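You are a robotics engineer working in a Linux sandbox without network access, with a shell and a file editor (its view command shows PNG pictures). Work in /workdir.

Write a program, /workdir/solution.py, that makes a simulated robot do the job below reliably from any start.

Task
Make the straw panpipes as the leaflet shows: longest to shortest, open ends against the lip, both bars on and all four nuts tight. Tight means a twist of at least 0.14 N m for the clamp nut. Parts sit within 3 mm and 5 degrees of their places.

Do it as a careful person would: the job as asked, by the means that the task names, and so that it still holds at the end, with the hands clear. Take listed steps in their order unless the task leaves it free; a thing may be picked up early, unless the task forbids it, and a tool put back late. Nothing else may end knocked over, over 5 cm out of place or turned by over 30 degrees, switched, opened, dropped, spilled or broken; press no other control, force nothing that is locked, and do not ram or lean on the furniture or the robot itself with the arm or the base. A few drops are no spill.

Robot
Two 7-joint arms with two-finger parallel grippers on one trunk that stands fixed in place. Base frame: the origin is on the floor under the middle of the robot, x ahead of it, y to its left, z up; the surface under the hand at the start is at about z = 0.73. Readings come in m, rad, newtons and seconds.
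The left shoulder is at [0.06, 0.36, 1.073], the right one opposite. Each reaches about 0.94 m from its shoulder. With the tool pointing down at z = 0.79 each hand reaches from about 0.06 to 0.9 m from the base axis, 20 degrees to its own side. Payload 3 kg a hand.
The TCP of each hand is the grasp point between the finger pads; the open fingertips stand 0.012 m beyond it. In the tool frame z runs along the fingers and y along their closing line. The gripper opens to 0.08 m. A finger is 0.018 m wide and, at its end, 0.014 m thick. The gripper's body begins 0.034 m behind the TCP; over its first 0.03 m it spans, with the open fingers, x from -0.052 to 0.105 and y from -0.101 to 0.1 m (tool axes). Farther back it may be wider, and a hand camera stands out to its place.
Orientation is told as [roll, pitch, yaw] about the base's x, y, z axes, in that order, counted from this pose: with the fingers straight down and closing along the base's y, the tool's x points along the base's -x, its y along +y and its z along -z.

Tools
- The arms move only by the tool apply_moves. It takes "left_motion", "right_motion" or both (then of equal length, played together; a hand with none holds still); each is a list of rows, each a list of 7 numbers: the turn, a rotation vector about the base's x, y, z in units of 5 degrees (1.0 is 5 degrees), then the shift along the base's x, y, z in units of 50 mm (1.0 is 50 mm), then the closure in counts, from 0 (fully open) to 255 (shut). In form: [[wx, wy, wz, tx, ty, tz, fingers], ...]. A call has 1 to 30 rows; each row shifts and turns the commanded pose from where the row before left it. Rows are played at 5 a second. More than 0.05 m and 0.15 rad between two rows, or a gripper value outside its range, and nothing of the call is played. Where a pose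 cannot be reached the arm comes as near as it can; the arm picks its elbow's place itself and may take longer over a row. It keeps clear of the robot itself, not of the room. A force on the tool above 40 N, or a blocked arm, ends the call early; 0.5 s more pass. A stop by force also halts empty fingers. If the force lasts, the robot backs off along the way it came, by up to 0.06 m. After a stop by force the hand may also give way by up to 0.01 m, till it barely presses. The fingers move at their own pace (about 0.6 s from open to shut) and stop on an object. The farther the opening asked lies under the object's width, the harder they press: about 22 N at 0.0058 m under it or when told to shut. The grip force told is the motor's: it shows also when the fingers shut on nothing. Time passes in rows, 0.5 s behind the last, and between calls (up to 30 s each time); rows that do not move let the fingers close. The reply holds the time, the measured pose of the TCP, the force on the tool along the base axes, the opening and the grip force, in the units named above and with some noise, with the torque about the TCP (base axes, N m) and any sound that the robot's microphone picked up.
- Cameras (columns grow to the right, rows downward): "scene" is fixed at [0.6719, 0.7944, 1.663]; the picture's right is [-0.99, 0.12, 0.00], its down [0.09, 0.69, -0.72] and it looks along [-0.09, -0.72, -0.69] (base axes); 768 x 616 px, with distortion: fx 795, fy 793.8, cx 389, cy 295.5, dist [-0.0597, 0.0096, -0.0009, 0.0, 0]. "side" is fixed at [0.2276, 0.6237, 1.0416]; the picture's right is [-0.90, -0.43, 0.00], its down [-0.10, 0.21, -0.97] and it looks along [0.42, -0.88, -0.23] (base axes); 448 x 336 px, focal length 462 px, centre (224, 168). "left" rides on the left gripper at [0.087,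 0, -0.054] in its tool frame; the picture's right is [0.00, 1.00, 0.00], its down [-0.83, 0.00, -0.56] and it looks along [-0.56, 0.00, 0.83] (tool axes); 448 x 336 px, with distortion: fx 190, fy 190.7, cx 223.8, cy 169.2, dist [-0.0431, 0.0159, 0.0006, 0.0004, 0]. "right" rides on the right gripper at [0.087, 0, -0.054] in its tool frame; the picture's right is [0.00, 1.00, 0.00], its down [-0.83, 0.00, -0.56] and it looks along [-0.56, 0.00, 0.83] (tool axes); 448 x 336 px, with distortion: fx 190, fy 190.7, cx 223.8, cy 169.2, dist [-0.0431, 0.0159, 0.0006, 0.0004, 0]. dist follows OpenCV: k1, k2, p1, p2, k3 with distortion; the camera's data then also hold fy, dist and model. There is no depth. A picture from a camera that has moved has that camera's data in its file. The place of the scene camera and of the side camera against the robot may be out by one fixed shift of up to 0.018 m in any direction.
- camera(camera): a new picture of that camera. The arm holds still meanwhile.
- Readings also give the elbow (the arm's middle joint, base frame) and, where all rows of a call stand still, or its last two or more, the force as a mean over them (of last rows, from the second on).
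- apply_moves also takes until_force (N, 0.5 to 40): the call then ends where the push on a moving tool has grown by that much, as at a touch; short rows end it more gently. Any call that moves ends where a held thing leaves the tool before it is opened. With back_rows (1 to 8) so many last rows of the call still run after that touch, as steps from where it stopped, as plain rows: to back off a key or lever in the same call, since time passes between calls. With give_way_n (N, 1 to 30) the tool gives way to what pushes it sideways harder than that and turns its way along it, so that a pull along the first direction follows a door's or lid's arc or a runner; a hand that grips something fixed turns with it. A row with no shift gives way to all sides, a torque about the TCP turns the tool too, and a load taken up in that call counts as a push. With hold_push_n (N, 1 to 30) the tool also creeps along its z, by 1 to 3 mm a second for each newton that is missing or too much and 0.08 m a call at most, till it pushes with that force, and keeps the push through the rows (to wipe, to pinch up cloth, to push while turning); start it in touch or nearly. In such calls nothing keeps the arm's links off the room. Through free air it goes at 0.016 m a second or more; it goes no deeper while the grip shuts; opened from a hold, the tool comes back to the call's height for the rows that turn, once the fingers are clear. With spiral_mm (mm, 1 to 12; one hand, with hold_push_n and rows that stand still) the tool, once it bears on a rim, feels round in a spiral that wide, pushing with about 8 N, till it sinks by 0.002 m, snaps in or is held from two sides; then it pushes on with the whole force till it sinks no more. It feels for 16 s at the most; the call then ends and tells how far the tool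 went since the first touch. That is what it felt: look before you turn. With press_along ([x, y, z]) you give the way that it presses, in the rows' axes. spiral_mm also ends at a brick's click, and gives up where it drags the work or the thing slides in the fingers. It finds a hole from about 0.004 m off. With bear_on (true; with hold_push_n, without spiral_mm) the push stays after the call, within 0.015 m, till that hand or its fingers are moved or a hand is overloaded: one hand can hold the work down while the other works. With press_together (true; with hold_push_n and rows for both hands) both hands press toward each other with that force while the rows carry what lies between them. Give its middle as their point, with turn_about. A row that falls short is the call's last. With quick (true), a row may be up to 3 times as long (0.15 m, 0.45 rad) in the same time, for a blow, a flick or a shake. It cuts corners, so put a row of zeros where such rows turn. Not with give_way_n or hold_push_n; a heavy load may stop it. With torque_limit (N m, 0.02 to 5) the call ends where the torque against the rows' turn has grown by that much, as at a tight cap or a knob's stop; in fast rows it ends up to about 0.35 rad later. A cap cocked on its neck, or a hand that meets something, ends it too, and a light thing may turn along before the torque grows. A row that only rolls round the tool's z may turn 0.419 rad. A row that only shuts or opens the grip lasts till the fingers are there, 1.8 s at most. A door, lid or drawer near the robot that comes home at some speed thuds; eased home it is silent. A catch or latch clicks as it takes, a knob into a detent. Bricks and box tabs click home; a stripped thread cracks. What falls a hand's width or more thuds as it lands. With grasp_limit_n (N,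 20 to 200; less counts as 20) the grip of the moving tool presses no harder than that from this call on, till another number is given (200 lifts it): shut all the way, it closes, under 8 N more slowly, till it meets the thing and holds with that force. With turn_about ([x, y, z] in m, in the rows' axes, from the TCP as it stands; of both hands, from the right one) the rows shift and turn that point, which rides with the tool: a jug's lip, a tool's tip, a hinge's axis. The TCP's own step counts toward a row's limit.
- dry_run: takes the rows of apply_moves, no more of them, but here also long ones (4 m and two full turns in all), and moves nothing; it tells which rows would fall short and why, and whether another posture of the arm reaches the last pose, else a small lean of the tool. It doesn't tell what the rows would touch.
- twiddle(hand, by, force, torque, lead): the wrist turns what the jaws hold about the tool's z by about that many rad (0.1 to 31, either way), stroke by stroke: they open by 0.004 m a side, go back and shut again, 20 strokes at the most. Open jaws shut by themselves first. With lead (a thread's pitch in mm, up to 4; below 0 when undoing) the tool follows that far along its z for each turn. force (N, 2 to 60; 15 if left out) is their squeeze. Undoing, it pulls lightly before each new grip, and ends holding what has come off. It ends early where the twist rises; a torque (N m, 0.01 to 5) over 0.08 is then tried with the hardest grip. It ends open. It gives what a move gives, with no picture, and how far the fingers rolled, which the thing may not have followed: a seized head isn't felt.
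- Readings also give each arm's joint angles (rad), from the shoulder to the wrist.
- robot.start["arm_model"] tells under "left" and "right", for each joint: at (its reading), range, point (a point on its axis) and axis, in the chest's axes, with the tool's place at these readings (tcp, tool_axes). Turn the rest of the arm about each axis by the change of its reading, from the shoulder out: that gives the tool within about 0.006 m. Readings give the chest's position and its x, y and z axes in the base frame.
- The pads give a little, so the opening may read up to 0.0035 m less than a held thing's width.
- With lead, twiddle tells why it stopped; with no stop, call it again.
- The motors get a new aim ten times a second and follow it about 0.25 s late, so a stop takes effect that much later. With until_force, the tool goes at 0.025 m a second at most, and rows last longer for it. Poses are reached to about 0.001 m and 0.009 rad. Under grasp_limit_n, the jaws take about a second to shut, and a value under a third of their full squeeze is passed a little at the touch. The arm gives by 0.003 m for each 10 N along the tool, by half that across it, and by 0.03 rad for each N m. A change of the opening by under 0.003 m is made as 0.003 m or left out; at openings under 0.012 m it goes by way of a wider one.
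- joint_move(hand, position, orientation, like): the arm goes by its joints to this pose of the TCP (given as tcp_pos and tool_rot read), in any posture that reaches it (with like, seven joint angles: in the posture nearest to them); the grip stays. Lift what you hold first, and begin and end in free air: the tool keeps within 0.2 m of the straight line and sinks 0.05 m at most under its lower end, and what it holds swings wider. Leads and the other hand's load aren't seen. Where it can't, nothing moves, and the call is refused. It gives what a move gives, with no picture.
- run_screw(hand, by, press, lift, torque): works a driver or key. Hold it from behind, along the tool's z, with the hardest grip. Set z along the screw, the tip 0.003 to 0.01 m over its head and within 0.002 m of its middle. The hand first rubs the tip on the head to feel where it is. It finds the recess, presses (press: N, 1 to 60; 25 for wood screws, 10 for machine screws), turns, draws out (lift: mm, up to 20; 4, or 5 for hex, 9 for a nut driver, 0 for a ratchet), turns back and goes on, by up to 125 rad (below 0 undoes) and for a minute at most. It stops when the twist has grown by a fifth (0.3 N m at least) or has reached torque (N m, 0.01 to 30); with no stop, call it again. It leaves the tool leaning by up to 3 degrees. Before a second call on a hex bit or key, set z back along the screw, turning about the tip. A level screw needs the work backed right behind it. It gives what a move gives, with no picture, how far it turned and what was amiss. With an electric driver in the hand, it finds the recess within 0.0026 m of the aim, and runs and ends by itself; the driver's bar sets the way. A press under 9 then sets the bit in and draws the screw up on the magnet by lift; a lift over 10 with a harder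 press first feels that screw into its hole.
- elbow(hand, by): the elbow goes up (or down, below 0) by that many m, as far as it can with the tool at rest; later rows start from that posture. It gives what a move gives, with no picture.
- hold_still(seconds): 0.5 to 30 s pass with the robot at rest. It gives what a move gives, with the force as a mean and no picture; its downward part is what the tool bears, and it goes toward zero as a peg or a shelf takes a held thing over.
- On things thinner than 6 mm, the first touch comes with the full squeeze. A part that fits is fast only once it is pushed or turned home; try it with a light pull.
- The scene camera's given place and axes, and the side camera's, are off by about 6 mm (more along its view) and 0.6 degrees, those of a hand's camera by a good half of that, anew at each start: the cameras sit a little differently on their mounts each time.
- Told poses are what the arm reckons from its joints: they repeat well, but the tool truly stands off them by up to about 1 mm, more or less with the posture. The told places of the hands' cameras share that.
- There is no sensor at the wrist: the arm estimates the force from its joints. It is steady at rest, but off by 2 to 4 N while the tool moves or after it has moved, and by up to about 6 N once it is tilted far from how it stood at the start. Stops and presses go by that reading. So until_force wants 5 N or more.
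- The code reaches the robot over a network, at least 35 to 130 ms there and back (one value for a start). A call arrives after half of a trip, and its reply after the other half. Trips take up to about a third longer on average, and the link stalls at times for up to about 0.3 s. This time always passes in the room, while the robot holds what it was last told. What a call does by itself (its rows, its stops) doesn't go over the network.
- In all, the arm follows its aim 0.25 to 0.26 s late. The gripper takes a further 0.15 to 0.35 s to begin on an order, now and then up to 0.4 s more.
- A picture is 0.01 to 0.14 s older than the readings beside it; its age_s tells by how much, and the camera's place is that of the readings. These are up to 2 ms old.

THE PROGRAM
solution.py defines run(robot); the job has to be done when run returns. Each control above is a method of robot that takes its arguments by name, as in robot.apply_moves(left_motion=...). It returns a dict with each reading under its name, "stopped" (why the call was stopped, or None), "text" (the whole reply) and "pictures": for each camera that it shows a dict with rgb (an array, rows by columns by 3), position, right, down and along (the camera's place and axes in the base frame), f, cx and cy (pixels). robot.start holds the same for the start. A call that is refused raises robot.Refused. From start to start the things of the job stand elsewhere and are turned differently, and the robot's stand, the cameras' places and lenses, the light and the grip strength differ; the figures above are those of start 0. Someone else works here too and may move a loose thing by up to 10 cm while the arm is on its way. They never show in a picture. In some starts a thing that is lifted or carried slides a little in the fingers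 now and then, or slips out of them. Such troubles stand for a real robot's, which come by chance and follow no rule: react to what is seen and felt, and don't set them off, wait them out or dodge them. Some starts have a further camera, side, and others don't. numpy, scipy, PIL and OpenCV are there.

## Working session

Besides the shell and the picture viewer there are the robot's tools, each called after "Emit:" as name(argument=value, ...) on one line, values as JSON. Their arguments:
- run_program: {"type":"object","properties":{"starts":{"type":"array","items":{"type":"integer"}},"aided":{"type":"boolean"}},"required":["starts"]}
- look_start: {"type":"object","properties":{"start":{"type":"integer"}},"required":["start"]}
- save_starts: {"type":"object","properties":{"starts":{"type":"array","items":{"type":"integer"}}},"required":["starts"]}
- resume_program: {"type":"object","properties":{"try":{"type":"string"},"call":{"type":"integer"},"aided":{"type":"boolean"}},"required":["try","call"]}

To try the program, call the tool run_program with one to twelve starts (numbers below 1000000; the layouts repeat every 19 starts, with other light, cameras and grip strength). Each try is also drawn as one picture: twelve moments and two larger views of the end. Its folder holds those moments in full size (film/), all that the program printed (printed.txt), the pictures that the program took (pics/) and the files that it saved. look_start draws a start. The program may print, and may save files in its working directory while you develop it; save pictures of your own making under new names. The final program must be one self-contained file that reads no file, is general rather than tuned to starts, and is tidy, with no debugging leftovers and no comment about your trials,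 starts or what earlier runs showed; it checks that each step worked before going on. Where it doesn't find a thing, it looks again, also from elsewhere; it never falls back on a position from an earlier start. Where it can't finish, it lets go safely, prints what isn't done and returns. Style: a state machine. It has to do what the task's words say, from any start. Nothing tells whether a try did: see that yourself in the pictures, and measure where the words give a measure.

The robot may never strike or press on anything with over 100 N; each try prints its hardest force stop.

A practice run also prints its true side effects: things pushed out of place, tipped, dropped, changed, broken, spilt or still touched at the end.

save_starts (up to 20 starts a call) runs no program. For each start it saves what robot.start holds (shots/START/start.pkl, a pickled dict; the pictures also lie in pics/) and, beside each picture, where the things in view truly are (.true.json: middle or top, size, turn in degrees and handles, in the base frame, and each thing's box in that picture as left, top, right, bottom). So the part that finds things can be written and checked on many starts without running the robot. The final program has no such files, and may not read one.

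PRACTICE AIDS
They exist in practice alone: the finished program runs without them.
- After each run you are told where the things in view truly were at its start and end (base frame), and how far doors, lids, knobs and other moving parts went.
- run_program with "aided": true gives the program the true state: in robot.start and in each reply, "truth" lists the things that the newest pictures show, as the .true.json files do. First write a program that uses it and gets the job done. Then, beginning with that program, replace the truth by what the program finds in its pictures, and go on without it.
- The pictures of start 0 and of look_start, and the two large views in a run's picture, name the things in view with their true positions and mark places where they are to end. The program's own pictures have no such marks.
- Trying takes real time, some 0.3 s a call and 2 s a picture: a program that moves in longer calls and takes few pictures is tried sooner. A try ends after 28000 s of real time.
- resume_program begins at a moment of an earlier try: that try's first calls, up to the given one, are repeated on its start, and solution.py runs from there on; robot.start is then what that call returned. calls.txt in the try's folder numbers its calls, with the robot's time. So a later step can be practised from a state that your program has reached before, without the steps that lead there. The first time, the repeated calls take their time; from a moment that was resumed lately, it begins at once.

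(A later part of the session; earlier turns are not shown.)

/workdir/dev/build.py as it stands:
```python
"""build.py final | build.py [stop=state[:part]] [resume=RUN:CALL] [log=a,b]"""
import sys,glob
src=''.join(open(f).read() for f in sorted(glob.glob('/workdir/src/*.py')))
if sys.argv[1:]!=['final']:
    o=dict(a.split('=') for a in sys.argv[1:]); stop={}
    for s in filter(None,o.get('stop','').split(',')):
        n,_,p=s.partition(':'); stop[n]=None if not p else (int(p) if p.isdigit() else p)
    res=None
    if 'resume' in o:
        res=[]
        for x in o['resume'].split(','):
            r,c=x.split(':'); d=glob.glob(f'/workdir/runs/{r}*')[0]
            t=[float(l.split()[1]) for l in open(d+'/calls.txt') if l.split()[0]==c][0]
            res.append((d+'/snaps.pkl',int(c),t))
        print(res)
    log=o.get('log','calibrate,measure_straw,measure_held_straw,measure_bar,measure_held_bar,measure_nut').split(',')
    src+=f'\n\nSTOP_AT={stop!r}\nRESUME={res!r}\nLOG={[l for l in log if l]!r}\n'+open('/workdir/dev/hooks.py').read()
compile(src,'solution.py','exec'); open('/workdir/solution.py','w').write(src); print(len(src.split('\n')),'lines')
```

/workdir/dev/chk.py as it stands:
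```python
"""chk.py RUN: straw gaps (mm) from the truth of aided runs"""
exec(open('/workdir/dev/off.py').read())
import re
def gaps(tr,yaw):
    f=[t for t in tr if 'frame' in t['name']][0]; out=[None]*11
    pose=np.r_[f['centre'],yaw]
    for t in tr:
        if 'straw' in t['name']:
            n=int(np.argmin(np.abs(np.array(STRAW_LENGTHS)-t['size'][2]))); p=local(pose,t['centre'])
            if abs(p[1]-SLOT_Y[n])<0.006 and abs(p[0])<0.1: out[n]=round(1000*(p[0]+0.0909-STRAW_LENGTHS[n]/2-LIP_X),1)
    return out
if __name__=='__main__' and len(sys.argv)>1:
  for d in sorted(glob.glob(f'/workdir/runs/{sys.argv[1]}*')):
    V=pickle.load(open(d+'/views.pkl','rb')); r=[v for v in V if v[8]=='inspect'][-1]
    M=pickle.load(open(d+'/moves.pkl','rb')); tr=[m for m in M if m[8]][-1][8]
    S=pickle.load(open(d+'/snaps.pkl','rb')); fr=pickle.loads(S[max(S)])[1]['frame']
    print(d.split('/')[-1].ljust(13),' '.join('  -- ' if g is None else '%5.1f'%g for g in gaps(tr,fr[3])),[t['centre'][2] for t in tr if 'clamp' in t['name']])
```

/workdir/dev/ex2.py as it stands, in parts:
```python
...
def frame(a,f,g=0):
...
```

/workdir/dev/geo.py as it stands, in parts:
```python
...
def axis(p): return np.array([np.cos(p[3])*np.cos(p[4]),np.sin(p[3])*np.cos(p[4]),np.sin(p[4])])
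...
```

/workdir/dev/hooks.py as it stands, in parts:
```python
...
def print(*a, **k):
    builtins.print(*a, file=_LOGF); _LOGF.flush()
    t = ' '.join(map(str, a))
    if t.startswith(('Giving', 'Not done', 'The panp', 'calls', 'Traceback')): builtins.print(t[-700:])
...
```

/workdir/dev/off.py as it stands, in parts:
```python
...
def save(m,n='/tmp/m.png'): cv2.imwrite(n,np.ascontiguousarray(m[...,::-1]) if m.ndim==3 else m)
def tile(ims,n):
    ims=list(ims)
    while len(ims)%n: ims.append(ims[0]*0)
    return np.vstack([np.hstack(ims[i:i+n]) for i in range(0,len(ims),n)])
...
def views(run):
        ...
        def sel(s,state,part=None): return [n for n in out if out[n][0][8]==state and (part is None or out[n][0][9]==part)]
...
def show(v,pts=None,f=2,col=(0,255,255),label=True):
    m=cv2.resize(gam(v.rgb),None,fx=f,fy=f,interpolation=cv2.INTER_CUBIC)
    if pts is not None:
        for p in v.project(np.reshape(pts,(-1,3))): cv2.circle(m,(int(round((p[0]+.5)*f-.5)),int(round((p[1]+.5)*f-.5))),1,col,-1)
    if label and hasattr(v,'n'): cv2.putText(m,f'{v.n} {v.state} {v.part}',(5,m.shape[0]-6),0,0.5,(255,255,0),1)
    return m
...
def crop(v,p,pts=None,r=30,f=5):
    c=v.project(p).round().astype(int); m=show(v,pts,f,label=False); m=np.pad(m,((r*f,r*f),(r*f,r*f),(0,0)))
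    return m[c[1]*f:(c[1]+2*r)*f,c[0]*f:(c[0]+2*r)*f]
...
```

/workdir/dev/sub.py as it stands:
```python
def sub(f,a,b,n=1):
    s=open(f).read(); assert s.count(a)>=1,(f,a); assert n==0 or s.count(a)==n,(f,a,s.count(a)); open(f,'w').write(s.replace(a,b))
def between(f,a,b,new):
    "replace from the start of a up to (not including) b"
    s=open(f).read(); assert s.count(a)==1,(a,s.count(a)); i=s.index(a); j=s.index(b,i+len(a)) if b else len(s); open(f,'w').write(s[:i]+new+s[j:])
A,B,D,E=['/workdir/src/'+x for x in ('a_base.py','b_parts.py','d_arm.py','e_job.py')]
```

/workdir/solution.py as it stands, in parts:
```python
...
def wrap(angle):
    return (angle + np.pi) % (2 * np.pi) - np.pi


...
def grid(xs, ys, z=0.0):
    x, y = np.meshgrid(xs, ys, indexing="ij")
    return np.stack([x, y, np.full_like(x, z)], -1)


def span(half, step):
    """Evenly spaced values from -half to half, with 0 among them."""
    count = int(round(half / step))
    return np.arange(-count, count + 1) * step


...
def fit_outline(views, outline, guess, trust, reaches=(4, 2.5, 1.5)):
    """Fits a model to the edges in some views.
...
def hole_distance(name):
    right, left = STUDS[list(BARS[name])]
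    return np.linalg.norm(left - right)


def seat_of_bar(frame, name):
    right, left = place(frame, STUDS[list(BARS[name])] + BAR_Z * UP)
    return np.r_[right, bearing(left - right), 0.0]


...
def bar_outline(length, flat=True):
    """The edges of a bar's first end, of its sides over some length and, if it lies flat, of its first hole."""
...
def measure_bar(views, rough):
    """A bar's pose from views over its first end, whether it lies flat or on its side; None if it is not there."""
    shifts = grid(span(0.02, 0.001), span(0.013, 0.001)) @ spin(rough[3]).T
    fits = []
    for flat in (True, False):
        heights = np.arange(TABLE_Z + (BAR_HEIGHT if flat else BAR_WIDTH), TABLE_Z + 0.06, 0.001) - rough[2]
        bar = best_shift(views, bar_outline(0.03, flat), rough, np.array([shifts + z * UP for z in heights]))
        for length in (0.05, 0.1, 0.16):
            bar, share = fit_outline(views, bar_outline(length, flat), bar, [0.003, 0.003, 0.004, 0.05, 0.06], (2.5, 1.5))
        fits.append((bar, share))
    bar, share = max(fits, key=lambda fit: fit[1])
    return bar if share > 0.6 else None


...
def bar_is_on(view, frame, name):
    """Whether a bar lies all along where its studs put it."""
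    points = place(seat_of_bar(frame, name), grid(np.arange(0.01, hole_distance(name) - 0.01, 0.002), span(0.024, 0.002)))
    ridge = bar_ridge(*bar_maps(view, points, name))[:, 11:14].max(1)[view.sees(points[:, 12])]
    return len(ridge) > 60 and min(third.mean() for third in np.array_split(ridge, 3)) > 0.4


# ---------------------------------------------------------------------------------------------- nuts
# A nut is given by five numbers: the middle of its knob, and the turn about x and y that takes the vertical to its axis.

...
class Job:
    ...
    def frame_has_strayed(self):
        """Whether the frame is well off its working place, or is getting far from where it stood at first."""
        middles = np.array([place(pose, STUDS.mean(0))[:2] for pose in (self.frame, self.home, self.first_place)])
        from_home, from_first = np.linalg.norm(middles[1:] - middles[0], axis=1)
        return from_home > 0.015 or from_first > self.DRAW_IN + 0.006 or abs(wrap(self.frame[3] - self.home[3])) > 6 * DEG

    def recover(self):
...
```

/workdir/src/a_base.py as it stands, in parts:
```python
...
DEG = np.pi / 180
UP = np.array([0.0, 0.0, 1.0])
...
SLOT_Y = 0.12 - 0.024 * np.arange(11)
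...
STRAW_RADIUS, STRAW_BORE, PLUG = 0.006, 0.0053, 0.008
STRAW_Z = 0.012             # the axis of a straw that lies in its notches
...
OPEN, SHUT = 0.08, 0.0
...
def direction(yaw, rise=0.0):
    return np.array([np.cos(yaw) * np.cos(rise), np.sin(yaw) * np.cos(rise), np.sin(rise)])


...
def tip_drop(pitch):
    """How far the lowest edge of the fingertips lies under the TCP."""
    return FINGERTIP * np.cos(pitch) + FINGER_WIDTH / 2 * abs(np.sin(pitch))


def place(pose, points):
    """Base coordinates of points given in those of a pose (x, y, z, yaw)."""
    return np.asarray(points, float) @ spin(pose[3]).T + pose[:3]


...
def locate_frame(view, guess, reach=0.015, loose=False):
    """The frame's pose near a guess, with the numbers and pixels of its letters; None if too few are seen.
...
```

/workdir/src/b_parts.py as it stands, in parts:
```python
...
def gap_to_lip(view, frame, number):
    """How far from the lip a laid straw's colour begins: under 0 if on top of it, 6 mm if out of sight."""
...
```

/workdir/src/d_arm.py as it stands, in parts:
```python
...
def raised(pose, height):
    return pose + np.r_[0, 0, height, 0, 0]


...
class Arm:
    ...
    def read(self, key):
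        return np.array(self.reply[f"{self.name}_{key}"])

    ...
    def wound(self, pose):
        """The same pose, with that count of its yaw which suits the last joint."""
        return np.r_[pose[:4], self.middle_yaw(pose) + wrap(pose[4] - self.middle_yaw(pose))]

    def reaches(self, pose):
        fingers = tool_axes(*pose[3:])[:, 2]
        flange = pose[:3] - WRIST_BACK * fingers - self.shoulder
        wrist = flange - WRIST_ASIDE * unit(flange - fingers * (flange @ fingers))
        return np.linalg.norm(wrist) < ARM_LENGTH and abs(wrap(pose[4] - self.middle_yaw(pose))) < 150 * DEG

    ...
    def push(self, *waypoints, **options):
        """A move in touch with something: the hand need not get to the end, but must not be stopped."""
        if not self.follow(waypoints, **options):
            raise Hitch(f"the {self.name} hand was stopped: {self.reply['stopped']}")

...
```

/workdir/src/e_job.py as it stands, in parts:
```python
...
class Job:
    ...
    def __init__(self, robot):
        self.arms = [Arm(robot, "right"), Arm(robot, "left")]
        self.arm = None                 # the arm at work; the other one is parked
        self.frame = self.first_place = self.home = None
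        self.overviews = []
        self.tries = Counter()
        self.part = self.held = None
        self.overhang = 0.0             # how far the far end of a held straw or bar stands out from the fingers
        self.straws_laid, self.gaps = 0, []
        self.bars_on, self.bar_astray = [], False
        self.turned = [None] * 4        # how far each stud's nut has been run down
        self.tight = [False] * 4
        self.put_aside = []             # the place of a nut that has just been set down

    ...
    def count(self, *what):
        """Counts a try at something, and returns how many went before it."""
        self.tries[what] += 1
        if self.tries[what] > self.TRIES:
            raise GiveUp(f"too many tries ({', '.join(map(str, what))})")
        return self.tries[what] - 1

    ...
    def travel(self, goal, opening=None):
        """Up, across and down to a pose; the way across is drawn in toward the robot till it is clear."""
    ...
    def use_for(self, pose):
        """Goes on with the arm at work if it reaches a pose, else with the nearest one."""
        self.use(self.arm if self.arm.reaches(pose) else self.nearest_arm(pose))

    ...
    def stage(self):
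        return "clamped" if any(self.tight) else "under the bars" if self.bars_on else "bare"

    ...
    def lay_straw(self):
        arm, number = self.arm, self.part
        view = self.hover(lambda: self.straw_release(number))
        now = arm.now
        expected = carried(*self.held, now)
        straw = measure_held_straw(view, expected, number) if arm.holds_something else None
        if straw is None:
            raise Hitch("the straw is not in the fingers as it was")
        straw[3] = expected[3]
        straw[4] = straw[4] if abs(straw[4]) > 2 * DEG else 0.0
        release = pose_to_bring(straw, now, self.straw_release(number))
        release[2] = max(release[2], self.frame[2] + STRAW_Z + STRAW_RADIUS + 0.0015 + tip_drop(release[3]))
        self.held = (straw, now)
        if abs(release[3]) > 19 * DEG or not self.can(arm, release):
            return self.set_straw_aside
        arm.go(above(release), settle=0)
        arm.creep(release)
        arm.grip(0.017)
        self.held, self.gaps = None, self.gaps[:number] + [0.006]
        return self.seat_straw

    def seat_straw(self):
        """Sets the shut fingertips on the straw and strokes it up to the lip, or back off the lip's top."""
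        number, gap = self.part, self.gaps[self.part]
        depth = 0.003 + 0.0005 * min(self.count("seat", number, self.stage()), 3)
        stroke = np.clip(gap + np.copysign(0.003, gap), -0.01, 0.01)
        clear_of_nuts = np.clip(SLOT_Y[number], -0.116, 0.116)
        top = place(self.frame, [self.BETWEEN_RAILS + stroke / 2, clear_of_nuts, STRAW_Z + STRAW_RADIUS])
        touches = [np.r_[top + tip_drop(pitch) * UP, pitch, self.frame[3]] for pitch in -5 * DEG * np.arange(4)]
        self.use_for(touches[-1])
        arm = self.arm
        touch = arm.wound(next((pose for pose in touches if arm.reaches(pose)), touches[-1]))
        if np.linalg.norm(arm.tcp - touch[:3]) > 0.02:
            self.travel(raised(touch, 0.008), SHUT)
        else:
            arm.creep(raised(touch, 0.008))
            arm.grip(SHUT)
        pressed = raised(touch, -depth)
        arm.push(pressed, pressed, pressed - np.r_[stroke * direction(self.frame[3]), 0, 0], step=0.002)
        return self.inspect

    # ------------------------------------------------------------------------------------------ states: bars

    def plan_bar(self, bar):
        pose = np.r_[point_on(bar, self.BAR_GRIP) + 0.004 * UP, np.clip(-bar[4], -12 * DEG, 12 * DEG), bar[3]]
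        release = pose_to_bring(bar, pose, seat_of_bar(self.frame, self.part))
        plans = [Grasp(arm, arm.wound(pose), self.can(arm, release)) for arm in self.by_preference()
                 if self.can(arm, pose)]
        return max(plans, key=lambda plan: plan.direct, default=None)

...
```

```bash
cd /workdir; cat > /tmp/e.py <<'EOF'
exec(open('/workdir/dev/sub.py').read())
between(E,'    def seat_straw(self):','    # ------------------------------------------------------------------------------------------ states: bars','''    def seat_straw(self):
        """Sets a fingertip on the straw and strokes it up to the lip, or back off the lip's top."""
        number, gap = self.part, self.gaps[self.part]
        depth = 0.003 + 0.0005 * min(self.count("seat", number, self.stage()), 3)
        stroke = np.clip(gap + np.copysign(0.0025, gap), -0.01, 0.01)
        inward = -np.copysign(0.004, SLOT_Y[number])  # clear of the nuts; and the seam between the pads would slip
        top = place(self.frame, [self.BETWEEN_RAILS + stroke / 2, SLOT_Y[number] + inward, STRAW_Z + STRAW_RADIUS])
        touches = [np.r_[top + tip_drop(pitch) * UP, pitch, self.frame[3]] for pitch in -5 * DEG * np.arange(4)]
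        self.use_for(touches[-1])
        touch = self.arm.wound(next((pose for pose in touches if self.arm.reaches(pose)), touches[-1]))
        self.travel(raised(touch, 0.008), SHUT)
        pressed = raised(touch, -depth)
        self.arm.push(pressed, pressed, pressed - np.r_[stroke * direction(self.frame[3]), 0, 0], step=0.002)
        return self.inspect

''')
sub(E,'''        self.held, self.gaps = None, self.gaps[:number] + [0.006]
        return self.seat_straw
''','''        self.held = None
        return self.inspect
''')
EOF
python3 /tmp/e.py; awk 'length>120{print FILENAME": "FNR": "length}' src/*.py; python3 -m pyflakes --version; grep -n "gap_to_lip" -A14 src/b_parts.py | head -20
```

```text
src/b_parts.py: 232: 122
src/b_parts.py: 249: 122
src/b_parts.py: 255: 121
src/e_job.py: 313: 122
144:def gap_to_lip(view, frame, number):
145-    """How far from the lip a laid straw's colour begins: under 0 if on top of it, 6 mm if out of sight."""
146-    seat = seat_of_straw(frame, number)
147-    front = unit((view.eye - seat[:3]) @ spin(frame[3]) * [0, 1, 1])
148-    gaps = np.arange(-0.003, 0.05, 0.0001)
149-    crest = grid(gaps, span(0.003, 0.001)) + STRAW_RADIUS * front
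150-    colours = view.at_pixels(view.rgb, view.project(place(seat, crest)), cv2.INTER_CUBIC).mean(1)
151-    colours -= colours.mean(1, keepdims=True)
152-    own = colours[gaps > 0.03].mean(0)
153-    strength = gaussian_filter1d(colours @ own / (own @ own + 1), 4)[gaps < 0.018]
154-    if strength[:10].min() > 0.7:
155-        return -0.005
156-    return gaps[np.argmax(np.gradient(strength))] if strength[10:].max() > 0.55 else 0.006
157-
158-
python3.13: No module named pyflakes
```

```bash
cd /workdir; cat > /tmp/t.py <<'EOF'
import sys; sys.argv=sys.argv[:1]
exec(open('/workdir/dev/chk.py').read())
V=views('040_start48'); N=[n for n in V.sel('inspect') if n>600]
for n in N:
    v=V[n]; f=locate_frame(v,v.frame,loose=True)
    if f: print(n,v.arm[0],' '.join('%4.1f'%(1000*gap_to_lip(v,f[0],k)) for k in range(11)),'|',gaps(v.truth,f[0][3])[8:])
v=V[[n for n in N if n<=690][-1]]; f=locate_frame(v,v.frame,loose=True)[0]
save(tile([show(v,f=1.5)[:500,:500],cv2.resize(crop(v,place(f,[0.02,-0.11,0.015]),r=30,f=8),(500,500))],2))
EOF
python3 /tmp/t.py
```

```text
609 r  1.5  1.8 -0.0  0.4  0.4  0.2  0.5 -0.3 -0.2 -0.4 -0.1 | [np.float64(0.2), np.float64(0.2), np.float64(-0.3)]
615 r -0.3  2.0  0.1  0.4  0.5  0.1  0.5 -0.1 -0.2 -0.2 -0.0 | [np.float64(-0.0), np.float64(-1.1), np.float64(-0.6)]
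621 r -0.4 -0.5  0.2  0.5  0.6  0.1  0.5 -0.1 -0.1 -0.2 -0.2 | [np.float64(-1.0), np.float64(-1.1), np.float64(-0.6)]
684 r -0.4 -0.4  0.1  0.5  0.4  0.2  0.6  0.7 -0.0  2.3  6.0 | [np.float64(-0.4), np.float64(1.7), np.float64(2.4)]
690 r -0.4 -0.2 -0.0  0.4  0.7  0.2  0.7  0.5  0.1 -0.2  6.0 | [np.float64(-0.4), np.float64(-1.3), np.float64(2.4)]
696 r -0.1 -0.3 -0.2  0.4  0.4 -0.1  0.7  0.2 -0.2 -0.5 -0.5 | [np.float64(-0.8), np.float64(-1.4), np.float64(-1.5)]
710 r -0.4 -0.4  0.2  0.7  0.6 -0.2  0.3  0.3 -0.2 -0.4 -0.4 | [np.float64(-0.8), np.float64(-1.4), np.float64(-1.5)]
777 r -0.3 -0.6 -0.3  0.1  0.5 -0.5 -0.0  0.1 -0.3  1.4  6.0 | [np.float64(-0.3), np.float64(1.2), np.float64(3.2)]
783 r -0.1 -0.5 -0.2  0.4  0.6 -0.2  0.2  0.1 -0.2  1.6 -0.2 | [np.float64(-0.7), np.float64(2.1), np.float64(-0.7)]
789 r -0.1 -0.3 -0.2  0.3  0.6 -0.2 -0.0 -0.0 -0.5 -0.1 -0.6 | [np.float64(-0.7), np.float64(-0.0), np.float64(-0.8)]
878 r -0.1  0.3 -0.1  0.3  0.6 -0.2 -0.0 -0.0 -0.3 -0.2 -0.3 | [np.float64(-0.5), np.float64(0.3), np.float64(-0.4)]
955 r -0.0  0.3  0.6  0.4  0.6 -0.3 -0.3 -0.1 -0.4 -0.2 -0.3 | [np.float64(0.1), np.float64(-0.5), np.float64(-0.6)]
963 r -0.5 -0.2  0.2 -0.1  0.3  0.7  0.5  0.5  0.8  0.6  6.0 | [np.float64(0.6), np.float64(0.8), np.float64(2.4)]
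969 r -0.4 -0.5  0.4 -0.2  0.3  0.7  0.2  0.5  0.9  0.6 -0.2 | [np.float64(0.3), np.float64(0.7), np.float64(-0.4)]
1048 r -0.6 -0.5  0.3 -0.2  0.1  0.4  0.2  0.4  0.6  0.4 -0.6 | [np.float64(0.7), np.float64(-0.1), np.float64(-0.4)]
1141 r -0.4 -0.3  0.1 -0.1  0.2  0.5 -0.3  0.3  0.6  0.4  0.7 | [np.float64(-0.3), np.float64(-0.2), np.float64(0.5)]
```

View /tmp/m.png

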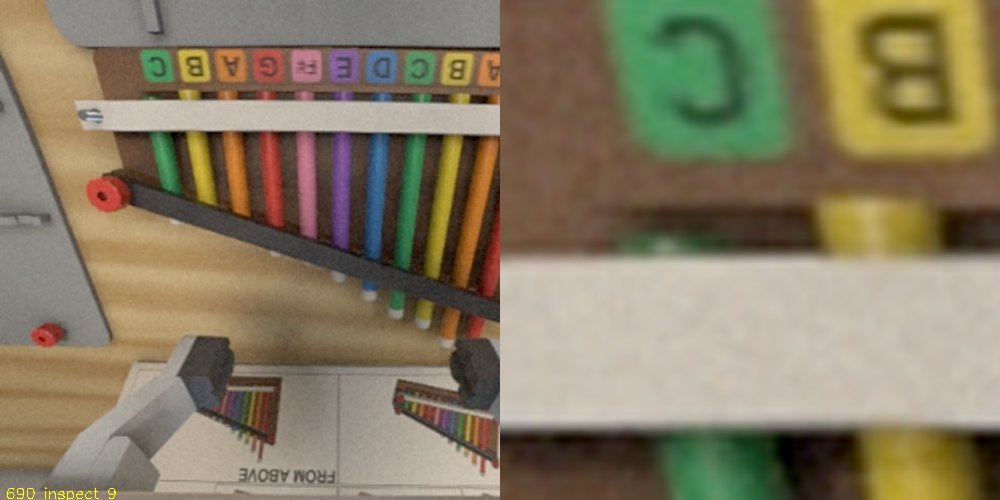

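```bash
cd /workdir; cat > /tmp/e.py <<'EOF'
exec(open('/workdir/dev/sub.py').read())
sub(B,'''        for length in (0.05, 0.1, 0.16):
            bar, share = fit_outline(views, bar_outline(length, flat), bar, [0.003, 0.003, 0.004, 0.05, 0.06], (2.5, 1.5))
''','''        for length in (0.05, 0.1, 0.16):
            bar, share = fit_outline(views, bar_outline(length, flat), bar, trust, (2.5, 1.5))
''')
sub(B,'''    fits = []
    for flat in (True, False):''','''    fits, trust = [], [0.003, 0.003, 0.004, 0.05, 0.06]
    for flat in (True, False):''')
sub(B,'''    points = place(seat_of_bar(frame, name), grid(np.arange(0.01, hole_distance(name) - 0.01, 0.002), span(0.024, 0.002)))
''','''    cells = grid(np.arange(0.01, hole_distance(name) - 0.01, 0.002), span(0.024, 0.002))
    points = place(seat_of_bar(frame, name), cells)
''')
sub(B,'# A nut is given by five numbers: the middle of its knob, and the turn about x and y that takes the vertical to its axis.','# A nut is given by five numbers: the middle of its knob, and the turn about x and y from the vertical to its axis.')
sub(E,'''        return from_home > 0.015 or from_first > self.DRAW_IN + 0.006 or abs(wrap(self.frame[3] - self.home[3])) > 6 * DEG
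''','''        askew = abs(wrap(self.frame[3] - self.home[3]))
        return from_home > 0.015 or from_first > self.DRAW_IN + 0.006 or askew > 6 * DEG
''')
EOF
python3 /tmp/e.py; python3 dev/build.py final; python3 - <<'EOF'
import ast,re
s=open('/workdir/solution.py').read(); t=ast.parse(s)
names=set()
for n in ast.walk(t):
    if isinstance(n,(ast.FunctionDef,ast.ClassDef)): names.add(n.name)
    if isinstance(n,ast.Name) and isinstance(n.ctx,ast.Store): names.add(n.id)
    if isinstance(n,ast.Attribute) and isinstance(n.ctx,ast.Store): names.add(n.attr)
    if isinstance(n,ast.alias): names.add(n.asname or n.name)
print([n for n in names if len(re.findall(r'\b'+n+r'\b',s))<2])
for f in ast.walk(t):
    if isinstance(f,ast.FunctionDef):
        st={n.id for n in ast.walk(f) if isinstance(n,ast.Name) and isinstance(n.ctx,ast.Store)}|{a.arg for a in f.args.args}
        ld={n.id for n in ast.walk(f) if isinstance(n,ast.Name) and isinstance(n.ctx,ast.Load)}
        if st-ld-{'_','self'}: print(f.name,st-ld-{'_','self'})
EOF
python3 dev/build.py
```

```text
1768 lines
['STUD_Z', 'ray']
1858 lines
```

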